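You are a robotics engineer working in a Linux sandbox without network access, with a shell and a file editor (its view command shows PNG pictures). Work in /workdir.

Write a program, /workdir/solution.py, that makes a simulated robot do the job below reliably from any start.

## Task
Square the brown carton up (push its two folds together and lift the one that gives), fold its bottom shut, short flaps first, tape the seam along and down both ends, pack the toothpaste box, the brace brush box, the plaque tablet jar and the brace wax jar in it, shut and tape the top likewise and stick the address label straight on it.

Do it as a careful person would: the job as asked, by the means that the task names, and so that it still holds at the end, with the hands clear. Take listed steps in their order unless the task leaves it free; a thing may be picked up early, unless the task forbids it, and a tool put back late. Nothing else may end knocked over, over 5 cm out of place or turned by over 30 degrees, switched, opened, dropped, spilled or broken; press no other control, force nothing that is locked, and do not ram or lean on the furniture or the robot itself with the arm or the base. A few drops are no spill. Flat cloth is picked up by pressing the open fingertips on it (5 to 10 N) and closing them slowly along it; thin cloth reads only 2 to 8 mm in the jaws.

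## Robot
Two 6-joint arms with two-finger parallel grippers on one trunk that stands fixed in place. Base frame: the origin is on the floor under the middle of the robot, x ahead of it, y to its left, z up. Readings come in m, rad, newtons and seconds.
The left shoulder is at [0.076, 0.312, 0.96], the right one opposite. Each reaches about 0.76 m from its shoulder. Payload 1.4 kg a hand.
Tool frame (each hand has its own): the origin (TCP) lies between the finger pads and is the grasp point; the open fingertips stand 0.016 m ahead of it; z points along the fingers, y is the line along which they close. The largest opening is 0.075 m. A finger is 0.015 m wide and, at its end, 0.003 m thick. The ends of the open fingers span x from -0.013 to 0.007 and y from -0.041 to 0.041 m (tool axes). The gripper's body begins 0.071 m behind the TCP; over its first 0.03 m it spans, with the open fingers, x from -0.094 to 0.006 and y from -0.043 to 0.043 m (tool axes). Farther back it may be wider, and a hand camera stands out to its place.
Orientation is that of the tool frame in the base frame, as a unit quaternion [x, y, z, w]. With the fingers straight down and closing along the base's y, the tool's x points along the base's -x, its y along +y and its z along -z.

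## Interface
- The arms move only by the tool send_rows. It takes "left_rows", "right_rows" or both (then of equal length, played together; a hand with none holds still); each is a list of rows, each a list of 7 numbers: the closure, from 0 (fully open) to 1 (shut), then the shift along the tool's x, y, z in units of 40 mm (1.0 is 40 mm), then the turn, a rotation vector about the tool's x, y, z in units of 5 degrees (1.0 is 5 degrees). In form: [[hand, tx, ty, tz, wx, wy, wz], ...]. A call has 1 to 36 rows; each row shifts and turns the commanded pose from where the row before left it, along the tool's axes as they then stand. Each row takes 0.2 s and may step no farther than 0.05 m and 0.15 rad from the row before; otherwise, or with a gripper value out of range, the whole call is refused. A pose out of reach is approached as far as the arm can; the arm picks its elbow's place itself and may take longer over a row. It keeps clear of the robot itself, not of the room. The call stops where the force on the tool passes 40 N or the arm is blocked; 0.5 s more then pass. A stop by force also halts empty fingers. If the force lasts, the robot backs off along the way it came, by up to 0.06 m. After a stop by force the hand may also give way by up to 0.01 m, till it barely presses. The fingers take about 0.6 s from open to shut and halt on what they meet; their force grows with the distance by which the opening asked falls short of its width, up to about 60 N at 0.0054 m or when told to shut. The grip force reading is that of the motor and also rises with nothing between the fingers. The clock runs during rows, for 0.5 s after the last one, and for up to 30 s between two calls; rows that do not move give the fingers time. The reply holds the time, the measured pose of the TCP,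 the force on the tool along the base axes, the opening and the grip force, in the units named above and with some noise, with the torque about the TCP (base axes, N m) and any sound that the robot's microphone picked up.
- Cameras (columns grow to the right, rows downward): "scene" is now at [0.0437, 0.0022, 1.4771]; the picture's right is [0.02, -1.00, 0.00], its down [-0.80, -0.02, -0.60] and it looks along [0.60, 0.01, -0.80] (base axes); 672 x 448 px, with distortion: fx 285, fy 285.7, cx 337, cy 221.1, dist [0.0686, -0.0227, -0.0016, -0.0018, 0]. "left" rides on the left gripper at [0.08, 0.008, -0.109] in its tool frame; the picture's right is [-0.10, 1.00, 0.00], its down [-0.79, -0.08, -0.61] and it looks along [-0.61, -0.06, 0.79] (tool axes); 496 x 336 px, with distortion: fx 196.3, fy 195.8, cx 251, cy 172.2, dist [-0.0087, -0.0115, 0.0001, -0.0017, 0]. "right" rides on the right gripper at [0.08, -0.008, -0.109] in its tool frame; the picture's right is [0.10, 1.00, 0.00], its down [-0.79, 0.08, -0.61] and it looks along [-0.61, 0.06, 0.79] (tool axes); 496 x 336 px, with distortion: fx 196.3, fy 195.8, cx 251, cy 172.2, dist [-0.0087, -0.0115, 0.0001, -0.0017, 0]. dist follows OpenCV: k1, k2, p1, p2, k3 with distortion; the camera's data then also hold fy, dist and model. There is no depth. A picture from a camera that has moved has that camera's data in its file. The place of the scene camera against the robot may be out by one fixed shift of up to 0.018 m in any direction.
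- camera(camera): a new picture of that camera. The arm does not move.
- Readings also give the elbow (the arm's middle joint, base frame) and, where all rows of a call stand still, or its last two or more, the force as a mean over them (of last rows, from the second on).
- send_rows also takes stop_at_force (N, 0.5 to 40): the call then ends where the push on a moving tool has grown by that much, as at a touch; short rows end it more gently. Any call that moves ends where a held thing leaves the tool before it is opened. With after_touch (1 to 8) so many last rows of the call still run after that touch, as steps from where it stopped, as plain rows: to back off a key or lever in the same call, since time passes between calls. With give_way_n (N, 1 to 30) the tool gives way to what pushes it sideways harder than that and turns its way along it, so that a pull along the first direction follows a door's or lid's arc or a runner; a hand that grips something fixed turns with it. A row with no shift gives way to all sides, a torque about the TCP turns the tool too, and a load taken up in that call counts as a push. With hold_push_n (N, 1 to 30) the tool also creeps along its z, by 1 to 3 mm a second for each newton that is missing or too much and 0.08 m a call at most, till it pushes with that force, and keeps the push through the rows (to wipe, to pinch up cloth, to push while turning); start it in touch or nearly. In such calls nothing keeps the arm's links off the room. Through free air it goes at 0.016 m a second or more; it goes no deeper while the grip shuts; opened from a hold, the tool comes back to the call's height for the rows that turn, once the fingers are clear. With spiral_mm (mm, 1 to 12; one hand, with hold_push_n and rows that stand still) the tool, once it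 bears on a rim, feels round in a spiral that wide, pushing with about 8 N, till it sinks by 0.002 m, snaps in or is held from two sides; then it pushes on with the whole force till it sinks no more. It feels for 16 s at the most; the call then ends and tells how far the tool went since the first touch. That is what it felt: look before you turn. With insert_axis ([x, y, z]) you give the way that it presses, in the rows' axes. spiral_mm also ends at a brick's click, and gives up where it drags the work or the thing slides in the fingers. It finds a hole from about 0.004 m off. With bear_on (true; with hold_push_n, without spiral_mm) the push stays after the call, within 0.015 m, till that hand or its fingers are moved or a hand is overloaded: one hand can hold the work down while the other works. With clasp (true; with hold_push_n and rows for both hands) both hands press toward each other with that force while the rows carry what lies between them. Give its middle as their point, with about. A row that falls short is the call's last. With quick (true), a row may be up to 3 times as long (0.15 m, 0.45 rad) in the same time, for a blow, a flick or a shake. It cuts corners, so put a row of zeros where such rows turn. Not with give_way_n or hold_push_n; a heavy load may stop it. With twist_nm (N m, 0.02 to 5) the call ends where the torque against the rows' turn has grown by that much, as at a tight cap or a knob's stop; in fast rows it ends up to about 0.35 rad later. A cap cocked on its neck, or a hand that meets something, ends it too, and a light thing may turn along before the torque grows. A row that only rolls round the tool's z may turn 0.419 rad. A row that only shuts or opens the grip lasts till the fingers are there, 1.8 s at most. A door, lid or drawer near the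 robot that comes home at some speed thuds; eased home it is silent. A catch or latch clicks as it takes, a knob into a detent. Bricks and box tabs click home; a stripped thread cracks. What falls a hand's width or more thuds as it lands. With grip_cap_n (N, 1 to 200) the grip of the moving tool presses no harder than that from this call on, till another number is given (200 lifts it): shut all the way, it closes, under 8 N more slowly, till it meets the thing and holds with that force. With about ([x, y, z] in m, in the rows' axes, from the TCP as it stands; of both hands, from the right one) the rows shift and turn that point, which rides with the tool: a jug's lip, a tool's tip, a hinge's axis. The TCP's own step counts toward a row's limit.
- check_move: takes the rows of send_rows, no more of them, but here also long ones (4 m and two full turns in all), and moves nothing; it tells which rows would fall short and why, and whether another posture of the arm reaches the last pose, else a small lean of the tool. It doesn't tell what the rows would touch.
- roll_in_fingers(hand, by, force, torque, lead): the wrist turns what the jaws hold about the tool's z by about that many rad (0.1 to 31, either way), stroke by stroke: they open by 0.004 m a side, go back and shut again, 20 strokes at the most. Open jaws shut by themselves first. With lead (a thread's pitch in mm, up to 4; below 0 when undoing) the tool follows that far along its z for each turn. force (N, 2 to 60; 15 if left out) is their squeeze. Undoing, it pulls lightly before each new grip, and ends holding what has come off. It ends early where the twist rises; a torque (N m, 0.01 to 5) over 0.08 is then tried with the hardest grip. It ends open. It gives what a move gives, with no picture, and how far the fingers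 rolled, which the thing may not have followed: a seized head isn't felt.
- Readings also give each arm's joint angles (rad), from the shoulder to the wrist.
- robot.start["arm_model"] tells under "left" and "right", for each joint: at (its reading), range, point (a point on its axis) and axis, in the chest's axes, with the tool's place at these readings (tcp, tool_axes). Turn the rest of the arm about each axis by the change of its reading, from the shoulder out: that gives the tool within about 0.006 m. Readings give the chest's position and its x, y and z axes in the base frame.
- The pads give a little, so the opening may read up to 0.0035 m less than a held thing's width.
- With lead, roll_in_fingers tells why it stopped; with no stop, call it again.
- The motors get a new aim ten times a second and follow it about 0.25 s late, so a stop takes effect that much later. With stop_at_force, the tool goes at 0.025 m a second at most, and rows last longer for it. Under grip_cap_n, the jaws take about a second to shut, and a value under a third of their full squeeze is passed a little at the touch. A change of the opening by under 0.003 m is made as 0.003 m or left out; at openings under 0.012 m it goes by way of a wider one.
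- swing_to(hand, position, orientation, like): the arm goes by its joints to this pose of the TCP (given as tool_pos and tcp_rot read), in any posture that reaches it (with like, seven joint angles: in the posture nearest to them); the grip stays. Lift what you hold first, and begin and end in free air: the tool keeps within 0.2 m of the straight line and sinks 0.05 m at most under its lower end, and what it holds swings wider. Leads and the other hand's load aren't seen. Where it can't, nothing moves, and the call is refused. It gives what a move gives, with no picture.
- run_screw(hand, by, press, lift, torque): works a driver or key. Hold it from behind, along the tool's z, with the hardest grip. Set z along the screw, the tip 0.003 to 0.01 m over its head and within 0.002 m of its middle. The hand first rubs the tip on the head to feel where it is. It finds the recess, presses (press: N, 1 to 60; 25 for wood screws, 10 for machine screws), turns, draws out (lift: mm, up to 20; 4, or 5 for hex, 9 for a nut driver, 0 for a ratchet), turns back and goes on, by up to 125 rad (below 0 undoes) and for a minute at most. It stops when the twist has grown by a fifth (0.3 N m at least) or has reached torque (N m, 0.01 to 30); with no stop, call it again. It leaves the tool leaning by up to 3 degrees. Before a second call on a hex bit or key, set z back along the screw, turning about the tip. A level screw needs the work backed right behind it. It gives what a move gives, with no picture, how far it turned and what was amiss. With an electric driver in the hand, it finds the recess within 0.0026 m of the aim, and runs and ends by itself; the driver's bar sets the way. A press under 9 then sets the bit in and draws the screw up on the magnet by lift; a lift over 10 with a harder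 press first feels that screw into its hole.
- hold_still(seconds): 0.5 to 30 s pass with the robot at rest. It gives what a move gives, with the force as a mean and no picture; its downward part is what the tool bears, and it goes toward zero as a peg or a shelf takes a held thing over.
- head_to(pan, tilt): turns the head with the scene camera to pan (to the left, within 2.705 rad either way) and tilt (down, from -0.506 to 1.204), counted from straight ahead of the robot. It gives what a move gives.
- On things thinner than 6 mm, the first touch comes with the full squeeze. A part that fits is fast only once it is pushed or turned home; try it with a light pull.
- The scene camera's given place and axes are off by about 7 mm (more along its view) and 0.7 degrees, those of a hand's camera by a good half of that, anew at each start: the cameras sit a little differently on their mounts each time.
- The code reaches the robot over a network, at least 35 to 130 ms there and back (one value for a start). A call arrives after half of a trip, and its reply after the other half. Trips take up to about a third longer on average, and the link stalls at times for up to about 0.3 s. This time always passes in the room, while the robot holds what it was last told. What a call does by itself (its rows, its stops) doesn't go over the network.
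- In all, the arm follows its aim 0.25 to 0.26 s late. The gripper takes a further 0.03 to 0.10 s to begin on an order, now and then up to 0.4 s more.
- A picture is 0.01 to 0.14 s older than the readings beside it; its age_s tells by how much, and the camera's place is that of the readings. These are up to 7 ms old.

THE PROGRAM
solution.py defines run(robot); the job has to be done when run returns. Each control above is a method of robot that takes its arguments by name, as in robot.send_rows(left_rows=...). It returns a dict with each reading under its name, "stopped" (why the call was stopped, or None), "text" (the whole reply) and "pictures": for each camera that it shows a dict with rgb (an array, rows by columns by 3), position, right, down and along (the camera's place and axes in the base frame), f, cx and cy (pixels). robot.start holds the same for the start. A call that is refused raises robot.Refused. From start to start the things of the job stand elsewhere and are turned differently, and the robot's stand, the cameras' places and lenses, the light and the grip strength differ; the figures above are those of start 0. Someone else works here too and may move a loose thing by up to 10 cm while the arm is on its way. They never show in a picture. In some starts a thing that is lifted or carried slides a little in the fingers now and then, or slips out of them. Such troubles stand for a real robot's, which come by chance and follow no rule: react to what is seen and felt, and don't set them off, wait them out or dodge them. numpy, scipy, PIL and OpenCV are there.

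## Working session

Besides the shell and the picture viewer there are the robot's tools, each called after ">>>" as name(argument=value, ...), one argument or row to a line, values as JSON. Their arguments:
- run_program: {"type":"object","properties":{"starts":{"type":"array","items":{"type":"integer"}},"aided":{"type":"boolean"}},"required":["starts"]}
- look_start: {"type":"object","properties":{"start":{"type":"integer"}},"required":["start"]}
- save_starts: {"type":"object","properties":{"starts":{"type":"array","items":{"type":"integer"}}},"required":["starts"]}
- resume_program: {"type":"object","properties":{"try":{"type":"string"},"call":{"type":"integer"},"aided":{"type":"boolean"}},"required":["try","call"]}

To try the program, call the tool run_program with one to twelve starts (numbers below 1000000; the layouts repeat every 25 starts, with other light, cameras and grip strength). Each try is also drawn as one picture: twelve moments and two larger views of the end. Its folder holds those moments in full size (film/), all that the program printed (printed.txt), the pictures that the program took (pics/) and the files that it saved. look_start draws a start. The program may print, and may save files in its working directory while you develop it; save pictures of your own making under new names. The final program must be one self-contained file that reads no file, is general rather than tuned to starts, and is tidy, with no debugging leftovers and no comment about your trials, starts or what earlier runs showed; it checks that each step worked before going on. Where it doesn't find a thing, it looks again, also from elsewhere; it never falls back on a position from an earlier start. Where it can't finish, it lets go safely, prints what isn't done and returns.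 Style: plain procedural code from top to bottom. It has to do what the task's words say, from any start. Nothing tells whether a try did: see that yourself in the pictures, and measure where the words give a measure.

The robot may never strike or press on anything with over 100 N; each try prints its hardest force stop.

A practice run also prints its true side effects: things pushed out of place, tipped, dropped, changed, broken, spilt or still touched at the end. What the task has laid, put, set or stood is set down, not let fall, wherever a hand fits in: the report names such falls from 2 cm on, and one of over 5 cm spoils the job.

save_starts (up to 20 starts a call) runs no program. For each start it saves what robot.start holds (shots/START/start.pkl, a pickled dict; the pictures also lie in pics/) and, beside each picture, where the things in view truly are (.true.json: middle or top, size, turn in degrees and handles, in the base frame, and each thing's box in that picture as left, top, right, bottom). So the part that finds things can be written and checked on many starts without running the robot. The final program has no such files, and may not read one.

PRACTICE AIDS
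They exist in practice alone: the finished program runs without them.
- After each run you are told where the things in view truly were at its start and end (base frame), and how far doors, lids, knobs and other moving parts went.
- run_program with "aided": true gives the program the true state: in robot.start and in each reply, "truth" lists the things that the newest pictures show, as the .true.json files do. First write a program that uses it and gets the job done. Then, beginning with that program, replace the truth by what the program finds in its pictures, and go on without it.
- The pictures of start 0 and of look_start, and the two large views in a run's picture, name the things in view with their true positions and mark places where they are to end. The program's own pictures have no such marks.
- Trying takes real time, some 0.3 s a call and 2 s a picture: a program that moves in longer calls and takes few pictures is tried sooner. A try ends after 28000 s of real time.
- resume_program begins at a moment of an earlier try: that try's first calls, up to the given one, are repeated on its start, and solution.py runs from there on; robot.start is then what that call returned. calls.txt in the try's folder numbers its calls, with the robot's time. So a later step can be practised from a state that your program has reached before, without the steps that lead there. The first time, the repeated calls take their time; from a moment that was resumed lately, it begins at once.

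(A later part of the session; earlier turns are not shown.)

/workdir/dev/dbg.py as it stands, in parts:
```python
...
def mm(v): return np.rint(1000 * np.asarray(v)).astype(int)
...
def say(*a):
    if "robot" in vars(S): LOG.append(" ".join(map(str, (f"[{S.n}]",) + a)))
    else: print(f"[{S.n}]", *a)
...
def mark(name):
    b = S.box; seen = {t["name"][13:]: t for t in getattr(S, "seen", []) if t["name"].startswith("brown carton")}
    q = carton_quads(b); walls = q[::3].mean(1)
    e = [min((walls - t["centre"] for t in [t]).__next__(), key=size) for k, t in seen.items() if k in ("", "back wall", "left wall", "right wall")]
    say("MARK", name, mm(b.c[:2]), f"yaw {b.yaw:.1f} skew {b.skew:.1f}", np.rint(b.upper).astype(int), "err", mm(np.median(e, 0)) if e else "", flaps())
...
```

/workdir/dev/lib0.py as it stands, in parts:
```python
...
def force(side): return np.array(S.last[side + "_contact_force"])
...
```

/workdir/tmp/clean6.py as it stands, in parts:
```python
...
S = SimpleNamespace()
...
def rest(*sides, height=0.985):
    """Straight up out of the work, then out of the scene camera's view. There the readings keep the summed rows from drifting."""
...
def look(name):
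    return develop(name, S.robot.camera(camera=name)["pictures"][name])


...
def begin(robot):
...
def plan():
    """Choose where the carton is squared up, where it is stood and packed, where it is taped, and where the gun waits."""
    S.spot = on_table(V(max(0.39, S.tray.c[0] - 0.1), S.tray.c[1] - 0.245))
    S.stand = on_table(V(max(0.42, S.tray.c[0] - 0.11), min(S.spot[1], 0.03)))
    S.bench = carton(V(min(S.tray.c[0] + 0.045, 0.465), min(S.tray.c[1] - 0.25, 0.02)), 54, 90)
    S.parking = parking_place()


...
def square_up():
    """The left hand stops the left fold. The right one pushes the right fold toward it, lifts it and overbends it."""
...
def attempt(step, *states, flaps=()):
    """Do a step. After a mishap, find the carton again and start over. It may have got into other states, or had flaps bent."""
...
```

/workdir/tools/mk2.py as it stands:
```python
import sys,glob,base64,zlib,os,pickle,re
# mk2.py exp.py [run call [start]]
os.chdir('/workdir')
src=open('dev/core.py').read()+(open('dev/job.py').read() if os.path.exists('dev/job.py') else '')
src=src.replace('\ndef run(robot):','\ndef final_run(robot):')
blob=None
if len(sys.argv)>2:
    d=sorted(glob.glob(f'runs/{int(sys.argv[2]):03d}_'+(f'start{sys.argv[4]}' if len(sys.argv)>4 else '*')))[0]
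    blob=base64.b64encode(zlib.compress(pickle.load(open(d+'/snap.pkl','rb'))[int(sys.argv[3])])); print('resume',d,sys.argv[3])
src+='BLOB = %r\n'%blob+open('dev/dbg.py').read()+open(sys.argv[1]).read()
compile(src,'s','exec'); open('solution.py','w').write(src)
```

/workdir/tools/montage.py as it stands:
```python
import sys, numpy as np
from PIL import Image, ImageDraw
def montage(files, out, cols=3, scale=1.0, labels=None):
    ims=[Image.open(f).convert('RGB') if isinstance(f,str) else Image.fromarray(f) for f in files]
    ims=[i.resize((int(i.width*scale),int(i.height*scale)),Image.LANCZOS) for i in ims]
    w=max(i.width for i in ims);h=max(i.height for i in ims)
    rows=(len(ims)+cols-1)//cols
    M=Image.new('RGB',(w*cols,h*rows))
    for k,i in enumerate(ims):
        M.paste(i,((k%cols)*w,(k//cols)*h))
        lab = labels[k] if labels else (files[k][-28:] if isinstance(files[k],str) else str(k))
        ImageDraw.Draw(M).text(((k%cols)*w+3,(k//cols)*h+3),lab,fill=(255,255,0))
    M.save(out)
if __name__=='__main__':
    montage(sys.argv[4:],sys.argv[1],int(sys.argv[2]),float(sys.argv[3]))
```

View /workdir/tmp/m1.png

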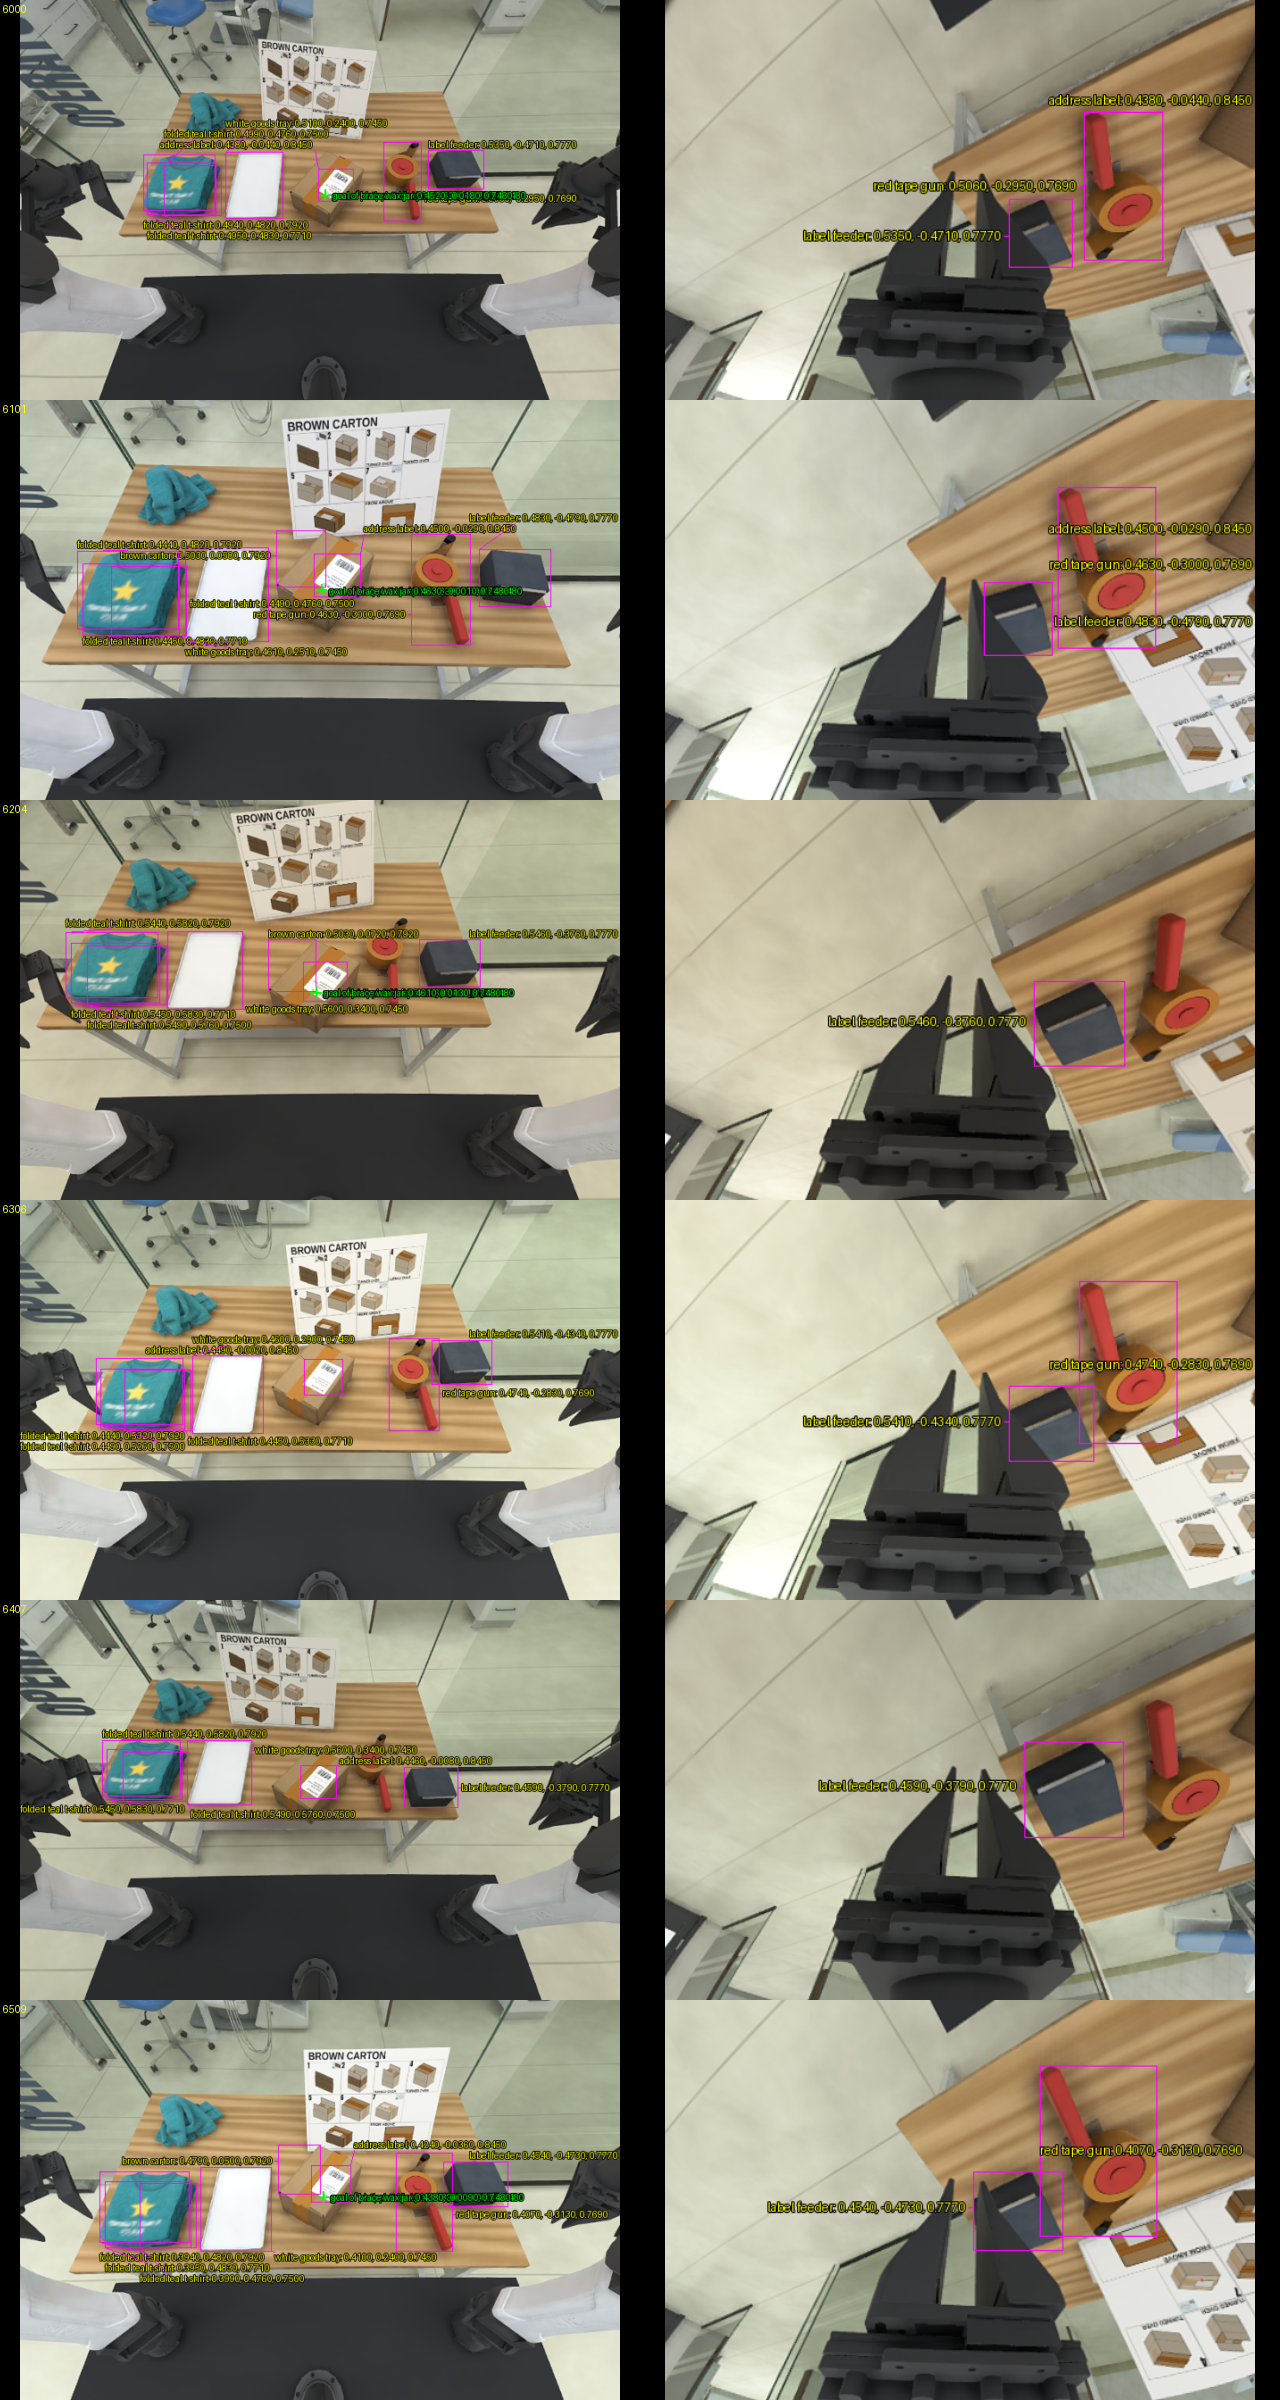

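View /workdir/tmp/m2.png

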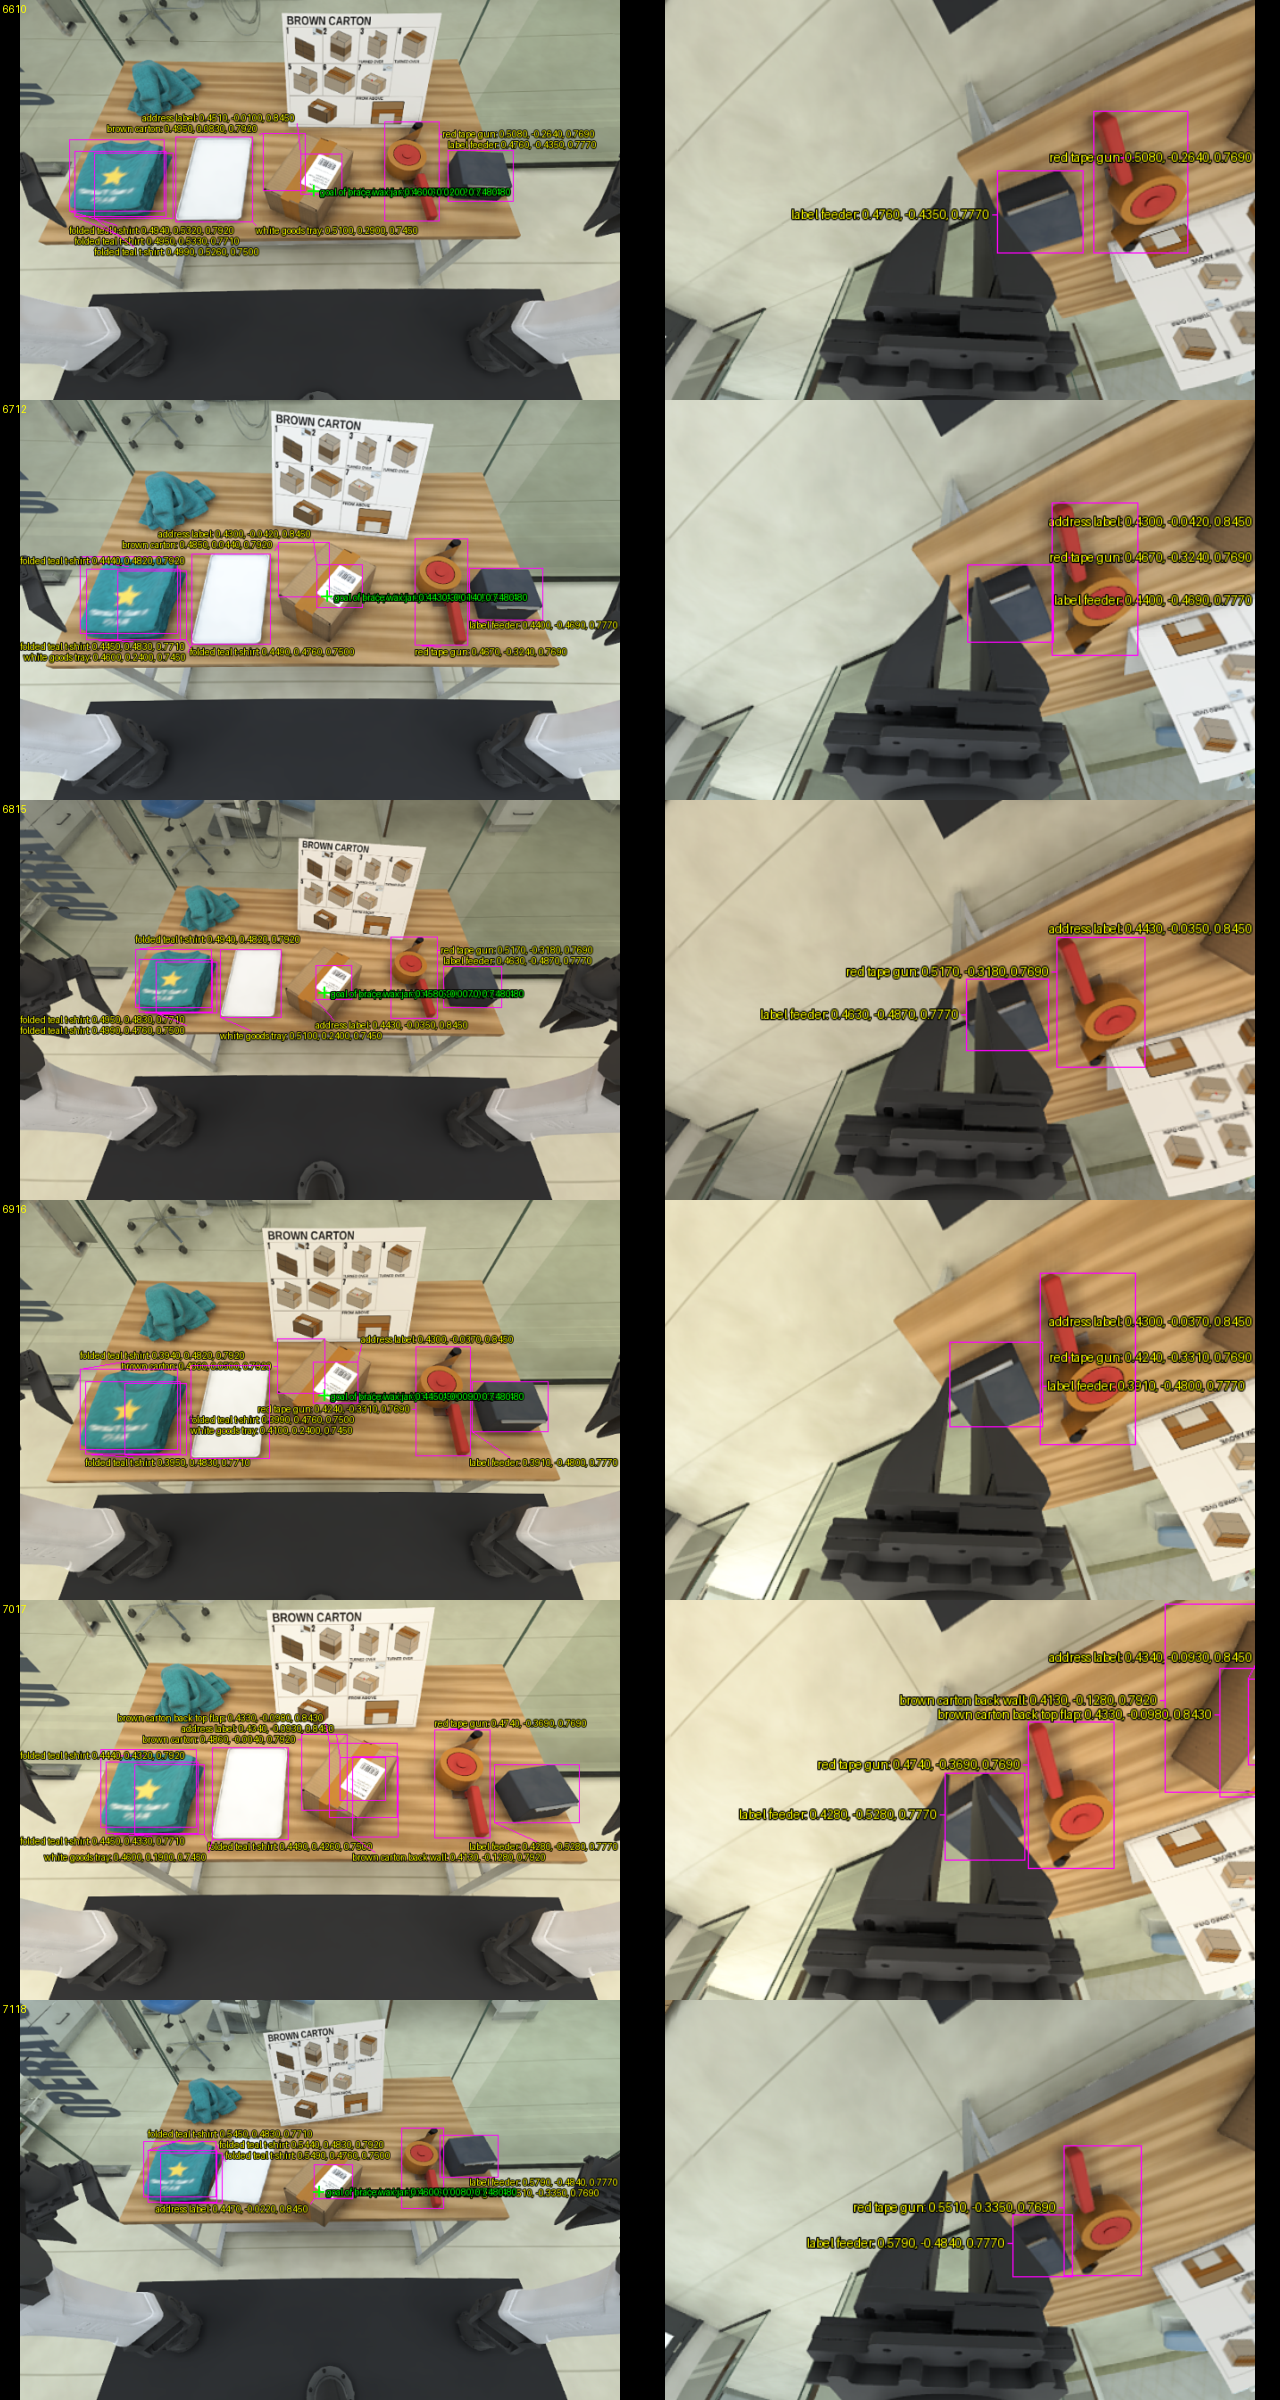

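```bash
cd /workdir && ls runs/143_start6712/pics | wc -l; ls runs/143_start6712/pics | head -6; cat > tmp/inside2.py <<'E'
import sys,glob,cv2,numpy as np,json
sys.path[:0]=['/workdir/tools']
from montage import montage
ims=[];L=[]
for d in sorted(glob.glob(f'/workdir/runs/{int(sys.argv[1]):03d}_start*')):
    best=None
    for f in sorted(glob.glob(d+'/pics/*_left.png'),key=lambda f:int(f.split('/')[-1].split('_')[0])):
        im=cv2.imread(f); h=cv2.cvtColor(im[0:170,140:350],cv2.COLOR_BGR2HSV)
        c=lambda a,b:((h[...,0]>a)&(h[...,0]<b)&(h[...,1]>110)&(h[...,2]>45)).sum()
        if c(125,150)>60 and c(100,122)>60 and c(55,80)>30: best=(f,im)
    if best: ims.append(best[1][0:170,140:350,::-1].copy()); L.append(d[-4:]+' '+best[0].split('/')[-1][:3])
montage(ims,'/workdir/tmp/m.png',6,1.2,L)
E
python3 tmp/inside2.py 143
cat > tmp/seq.py <<'E'
import sys,difflib,glob
def seq(d):
    L=[l.split() for l in open(d+'/calls.txt')]; t=0; out=[]
    for l in L:
        dt=float(l[1])-t; t=float(l[1]); out.append('c' if l[3]=='camera' else l[3][0]+str(int(dt/1.5)))
    return out,L
ref,_=seq(sys.argv[1])
for d in sorted(glob.glob(sys.argv[2])):
    s,L=seq(d); r=[]
    a=[x[0] for x in ref]; b=[x[0] for x in s]
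    for op,i,j,k,l in difflib.SequenceMatcher(None,a,b,autojunk=False).get_opcodes():
        if (l-k)-(j-i)>=4: r.append(f"{k+1}-{l}@{L[k][1]}s(+{(l-k)-(j-i)})")
    print(d[-4:],' '.join(r))
E
python3 tmp/seq.py runs/143_start6509 'runs/143_start*'
```

```text
274
000_left.json
000_left.png
000_right.json
000_right.png
000_scene.json
000_scene.png
6000 24-33@46.0s(+10) 238-247@560.3s(+10)
6101 24-33@46.8s(+10) 260-270@600.1s(+11)
6204 24-33@45.9s(+10)
6306 24-33@45.3s(+10) 257-266@591.2s(+10) 302-317@690.1s(+16) 438-444@983.3s(+7) 451-487@1015.7s(+37)
6407 24-33@48.0s(+10) 259-268@611.5s(+10)
6509 
6610 23-56@44.0s(+34) 261-270@599.1s(+10) 471-508@1076.1s(+38)
6712 169-211@382.5s(+43) 268-277@626.7s(+10)
6815 21-29@40.9s(+9) 237-246@555.5s(+10)
6916 24-33@47.3s(+10) 239-248@573.1s(+10)
7017 
7118 53-59@110.7s(+7) 76-91@175.8s(+16)
```

View /workdir/tmp/m.png

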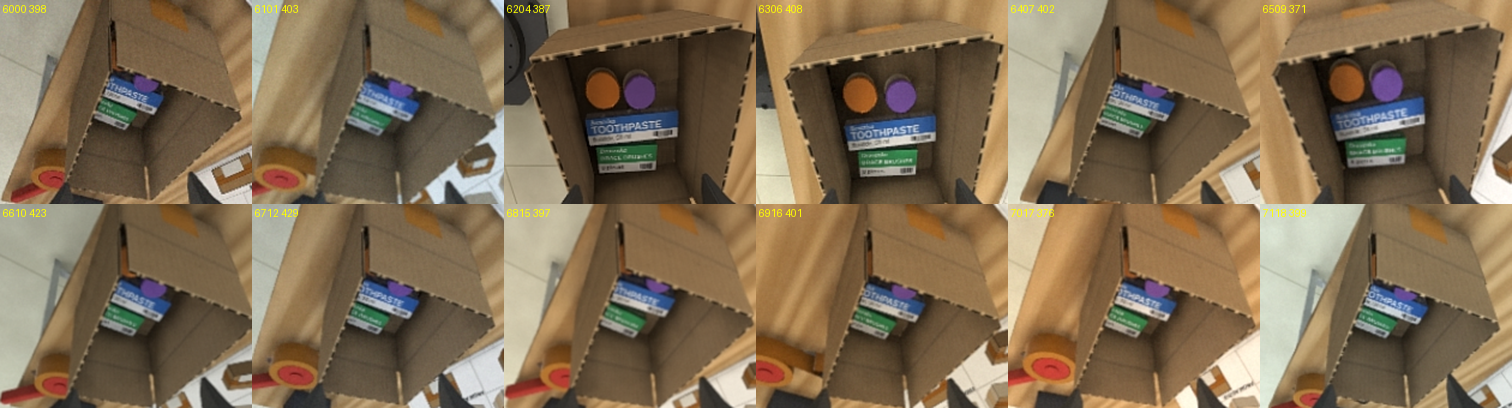

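```bash
cd /workdir && sed -i 's/if c(125,150)>60 and/if c(125,150)>380 and/' tmp/inside2.py && python3 tmp/inside2.py 143 && cp tmp/m.png tmp/m1.png; cat > tmp/around.py <<'E'
import sys,glob,cv2
sys.path[:0]=['/workdir/tools']
from montage import montage
ims=[];L=[]
run=sys.argv[1]
for spec in sys.argv[2:]:
    s,a,b=spec.split(':')
    fs=[f for f in sorted(glob.glob(f'/workdir/runs/{run}_start{s}/pics/*_scene.png')) if int(a)<=int(f.split('/')[-1][:3])<=int(b)][:4]
    fs+= [None]*(4-len(fs))
    for f in fs:
        im=cv2.imread(f)[...,::-1] if f else ims[-1]*0
        ims.append(im[40:320,150:530].copy() if f else im); L.append(s+' '+(f.split('/')[-1][:3] if f else ''))
montage(ims,'/workdir/tmp/m.png',4,1.0,L)
E
ls runs/143_start6712/pics | grep png | tr '\n' ' '; grep -n camera runs/143_start6712/calls.txt | cut -d: -f1 | tr '\n' ' '
```

```text
000_left.png 000_right.png 000_scene.png 003_scene.png 005_left.png 008_left.png 011_left.png 015_right.png 018_right.png 020_right.png 023_scene.png 024_scene.png 025_scene.png 026_scene.png 039_scene.png 041_left.png 061_scene.png 063_left.png 066_right.png 070_left.png 081_scene.png 083_left.png 086_right.png 110_scene.png 112_left.png 114_right.png 125_scene.png 127_left.png 129_right.png 133_left.png 143_scene.png 145_left.png 147_right.png 162_scene.png 164_left.png 166_right.png 182_scene.png 184_left.png 186_right.png 188_scene.png 190_right.png 202_scene.png 204_right.png 210_right.png 214_scene.png 215_scene.png 217_left.png 219_right.png 221_scene.png 223_right.png 228_scene.png 230_right.png 235_scene.png 244_scene.png 245_scene.png 247_right.png 253_right.png 255_right.png 259_left.png 260_right.png 263_right.png 269_right.png 274_right.png 280_right.png 283_right.png 292_right.png 300_scene.png 302_left.png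 305_right.png 307_scene.png 317_scene.png 327_scene.png 340_scene.png 342_left.png 351_scene.png 353_left.png 355_right.png 357_scene.png 359_left.png 366_left.png 368_left.png 374_left.png 376_scene.png 378_left.png 385_left.png 387_left.png 392_left.png 395_scene.png 397_left.png 404_left.png 409_left.png 411_scene.png 413_left.png 420_left.png 425_left.png 427_scene.png 429_left.png 431_right.png 450_scene.png 452_left.png 454_right.png 462_scene.png 464_left.png 466_right.png 469_left.png 478_scene.png 480_left.png 482_right.png 495_scene.png 497_left.png 499_right.png 513_scene.png 515_left.png 517_right.png 519_scene.png 521_right.png 527_right.png 529_right.png 532_left.png 533_right.png 536_right.png 541_right.png 547_right.png 552_right.png 555_right.png 564_right.png 571_scene.png 573_left.png 576_right.png 578_scene.png 580_right.png 591_scene.png 593_right.png 595_right.png 602_left.png 605_left.png 621_left.png 3 5 7 9 12 14 16 18 19 20 21 31 33 47 49 51 54 63 65 67 87 89 91 99 101 103 106 115 117 119 132 134 136 150 152 154 156 158 169 171 177 181 182 184 186 188 190 195 197 202 211 212 214 220 222 225 226 229 234 239 244 247 255 262 264 267 269 279 289 302 304 313 315 317 319 321 328 330 335 337 339 346 348 353 355 357 364 369 371 373 380 385 387 389 391 410 412 414 422 424 426 429 438 440 442 455 457 459 473 475 477 479 481 487 489 492 493 496 501 506 511 514 522 529 531 534 536 538 549 551 553 560 563 578 
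```

View /workdir/tmp/m1.png

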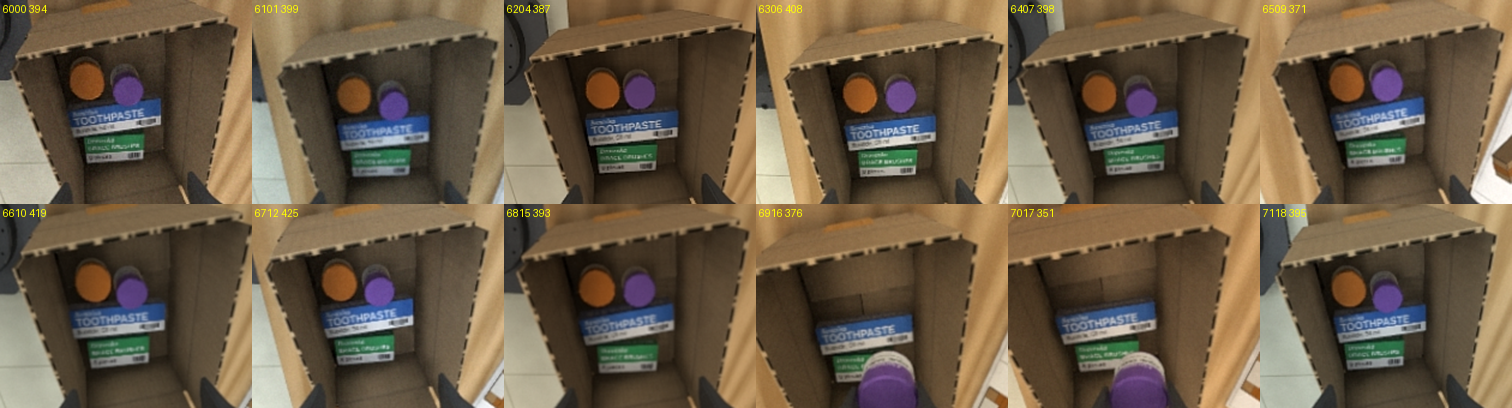

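```bash
cd /workdir && cat > tmp/around.py <<'E'
import sys,glob,cv2
sys.path[:0]=['/workdir/tools']
from montage import montage
ims=[];L=[]
run=sys.argv[1]
for spec in sys.argv[2:]:
    s,a,b,kinds=spec.split(':')
    d=f'/workdir/runs/{run}_start{s}'
    calls=[int(l.split()[0]) for l in open(d+'/calls.txt') if 'camera' in l]
    fs=sorted(glob.glob(d+'/pics/*.png'))[3:]
    for n,f in zip(calls,fs):
        k=f.split('_')[-1][0]
        if int(a)<=n<=int(b) and k in kinds:
            im=cv2.imread(f)[...,::-1]
            ims.append(im[50:300,150:520].copy() if k=='s' else cv2.resize(im,(370,250),interpolation=cv2.INTER_AREA)); L.append(f'{s} {n}')
montage(ims,'/workdir/tmp/m.png',4,1.0,L)
E
python3 tmp/around.py 143 6712:156:205:sr 6916:358:361:l 7017:333:336:l; cp tmp/m.png tmp/m1.png;  python3 tmp/around.py 143 6306:285:335:s 6306:430:505:s 6610:455:515:s 7118:50:105:s
```

```text
(no output)
```

View /workdir/tmp/m1.png

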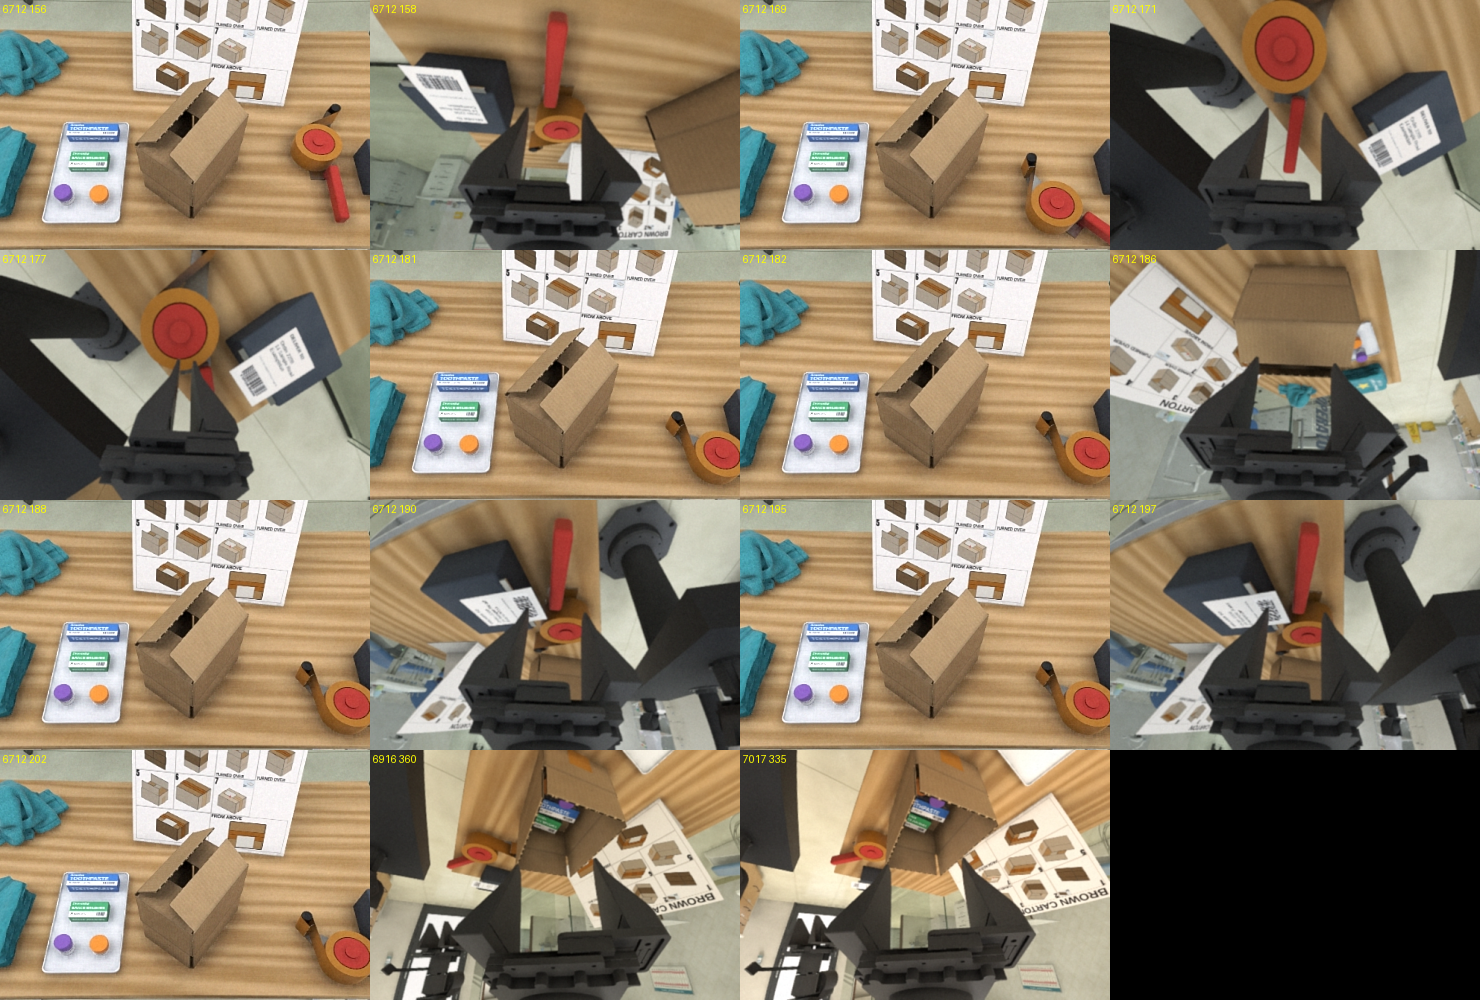

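View /workdir/tmp/m.png

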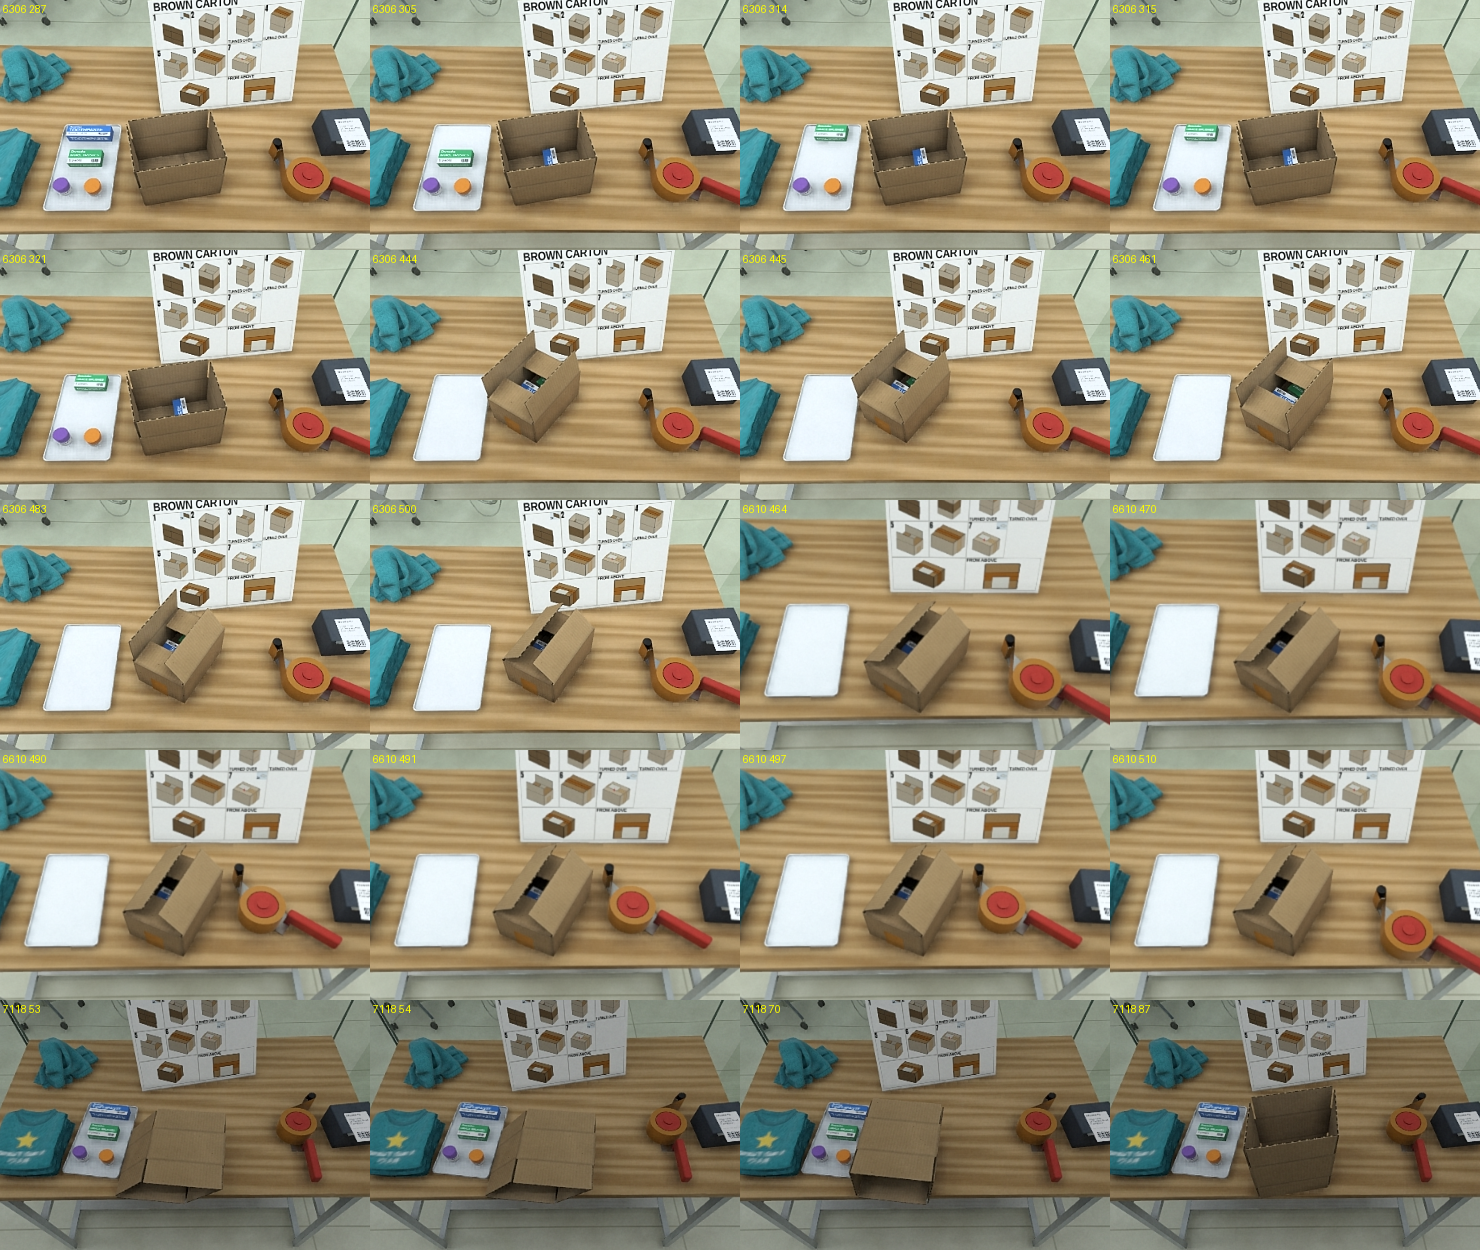

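```bash
cd /workdir && sed -n '/^def run(robot)/,$p' dev/job.py; sed -n 28,56p runs/143_start7118/calls.txt | tr '\n' ';'; echo; cat dev/dbg.py | head -40; sed -n '/^def plan/,/^def /p' dev/job.py
```

```text
def run(robot):
    begin(robot)
    undone = ["squaring the carton up", "shutting and taping its bottom", "packing it", "shutting and taping its top", "labelling it"]
    try:
        rest()
        S.robot.head_to(pan=0.0, tilt=1.05)
        attempt(calibrate)
        attempt(survey)
        plan(); mark("cal")
        attempt(square_up, *[{"skew": skew} for skew in (178, 150, 125, 100)]); mark("square")
        undone.pop(0)
        attempt(stand_up, {"lying": False, "c": S.stand, "yaw": 10}); mark("stand")
        shut_and_tape()
        undone.pop(0)
        attempt(park_gun)
        attempt(tumble, *[{"lying": lying, "lower": 90, "upper": np.zeros(4)} for lying in (True, False)]); S.round = 1; mark("tumble")
        attempt(stand_up, {"lying": False, "c": S.stand, "yaw": 10}); mark("stand")
        for item in ITEMS:
            attempt(lambda: pack(item)); mark(item.name)
        undone.pop(0)
        attempt(lambda: recheck(S.box)); mark("filled")
        shut_and_tape()
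        undone.pop(0)
        try:
            attempt(put_gun_back); mark("gun")
        except Trouble as trouble:
            let_go()
            print(f"The tape gun is not put back, because {trouble}."); say("GAVE UP the gun", trouble)
        attempt(stick_label); tr("label", *lab())
        attempt(check_label)
        print("The carton is packed, taped and labelled.")
    except Trouble as trouble:
        let_go()
        print(f"Stopped because {trouble}. Not done: {', '.join(undone)}."); say("GAVE UP", trouble)
28 54.9 s send_rows;29 56.4 s send_rows;30 60.8 s send_rows;31 61.0 s camera;32 64.7 s send_rows;33 64.8 s camera;34 66.2 s send_rows;35 70.4 s send_rows;36 72.3 s send_rows;37 74.5 s send_rows;38 76.2 s send_rows;39 77.6 s send_rows;40 79.4 s send_rows;41 80.9 s send_rows;42 86.2 s send_rows;43 89.2 s send_rows;44 92.0 s send_rows;45 95.7 s send_rows;46 98.6 s send_rows;47 98.7 s camera;48 102.4 s send_rows;49 102.6 s camera;50 106.4 s send_rows;51 106.5 s camera;52 110.4 s send_rows;53 110.7 s camera;54 113.7 s camera;55 117.5 s send_rows;56 117.6 s camera;

# ================================================================ development harness
import pickle, base64, zlib, time, copy
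np.set_printoptions(precision=3, suppress=True, linewidth=200)
SNAP = {}; TRUTH = {}; PICS = []; MASKS = []
def snapshot():
    d = {k: v for k, v in vars(S).items() if k not in ("robot", "view", "seen")}
    d["reply"] = {k: v for k, v in S.reply.items() if k.startswith(("left", "right", "text"))}
    return pickle.dumps(d)
class Counted:
    def __init__(s, r): s._r = r; s.Refused = r.Refused; s.start = r.start
    def __getattr__(s, k):
        f = getattr(s._r, k)
        def g(**kw):
            SNAP[S.n] = snapshot(); S.n += 1
            r = f(**kw)
            if r.get("truth"):
                S.seen = r["truth"]
                for t in r["truth"]: TRUTH[t["name"]] = t
            if k == "camera":
                P = dict(r["pictures"][kw["camera"]]); P["rgb"] = cv2.imencode(".png", P["rgb"])[1]
                PICS.append(dict(n=S.n, name=kw["camera"], P=P, truth=r.get("truth"), S=SNAP[S.n - 1]))
            if k == "send_rows":
                odd = [l for l in r["text"].split("\n") if l and not l.startswith(("left_", "right_", "chest", "head", "t:", "left joints", "right joints", "heard: rip", "heard: snap", "truth", "stops so far"))]
                if r["stopped"] or odd: say("!!", r["stopped"] or "", " / ".join(odd)[:300])
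            return r
        return g
def mm(v): return np.rint(1000 * np.asarray(v)).astype(int)
def force(side): return V(*S.reply[side + "_contact_force"])
LOG = []
def say(*a):
    if "robot" in vars(S): LOG.append(" ".join(map(str, (f"[{S.n}]",) + a)))
    else: print(f"[{S.n}]", *a)
def flaps():
    tr = {t["name"][13:]: t for t in getattr(S, "seen", []) if t["name"].startswith("brown carton")}
    out = " ".join(f"{''.join(w[0] for w in k.split()).upper()}={t['now']:.0f}" for k, t in sorted(tr.items()) if "now" in t and abs(t["now"]) >= 1.5 and k not in ("back wall", "right wall") and not ("bottom" in k and t["now"] > 89.4 and getattr(S, "round", 0) == 1))
    if "" in tr: out += f" |{mm(tr['']['centre'])} {tr['']['yaw']:.0f} {tr['']['tilt']}"
    return out
def tr(*a):
    if "truth" not in S.robot.start: return say(*a)
def plan():
    """Choose where the carton is squared up, where it is stood and packed, where it is taped, and where the gun waits."""
    S.spot = on_table(V(max(0.39, S.tray.c[0] - 0.1), S.tray.c[1] - 0.245))
    S.stand = on_table(V(max(0.42, S.tray.c[0] - 0.11), min(S.spot[1], 0.03)))
    S.bench = carton(V(min(S.tray.c[0] + 0.045, 0.465), min(S.tray.c[1] - 0.25, 0.02)), 54, 90)
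    S.parking = parking_place(); say("park", mm(S.parking.c), round(S.parking.yaw))


# ---------------------------------------------------------------- the tape gun

# Places in the gun's axes, from the middle of its handle: x toward the roller, y toward the roll, z up as it lies.
ROLLER, HUB, WEIGHT = V(0.233, -0.032, 0), V(0.122, 0.03, 0), V(0.112, 0.016, -0.004)
GRASPS = {"plain": (V(0.018, 0, -0.002), lean(0, 20)), "reversed": (V(0.047, 0, -0.002), lean(0, 20, 180)),
          "from the far side": (V(0.02, 0, -0.002), lean(0, -20, 180)), "by the end": (V(-0.045, 0, 0), lean(0, 0, 180))}
SHOULDER = V(0.06, -0.3, TABLE)


def hub(gun):
```

```bash
cd /workdir && cat > dev/eg.py <<'E'
def main():
    begin(S.robot)
    rest()
    S.robot.head_to(pan=0.0, tilt=1.05)
    attempt(calibrate)
    attempt(survey)
    plan(); mark("cal")
    global tr
    def tr(*a):
        say(*a, np.rint(force("right")).astype(int), np.round(S.reply["right_joint angles"], 2), mm(S.reply["right_elbow"]))
        if a[0] in ("97", "free", "139", "97b"): look("right")
    try: square_up()
    except Trouble as t: say("FAIL", t)
E
python3 tools/mk2.py dev/eg.py
```

```text
(no output)
```

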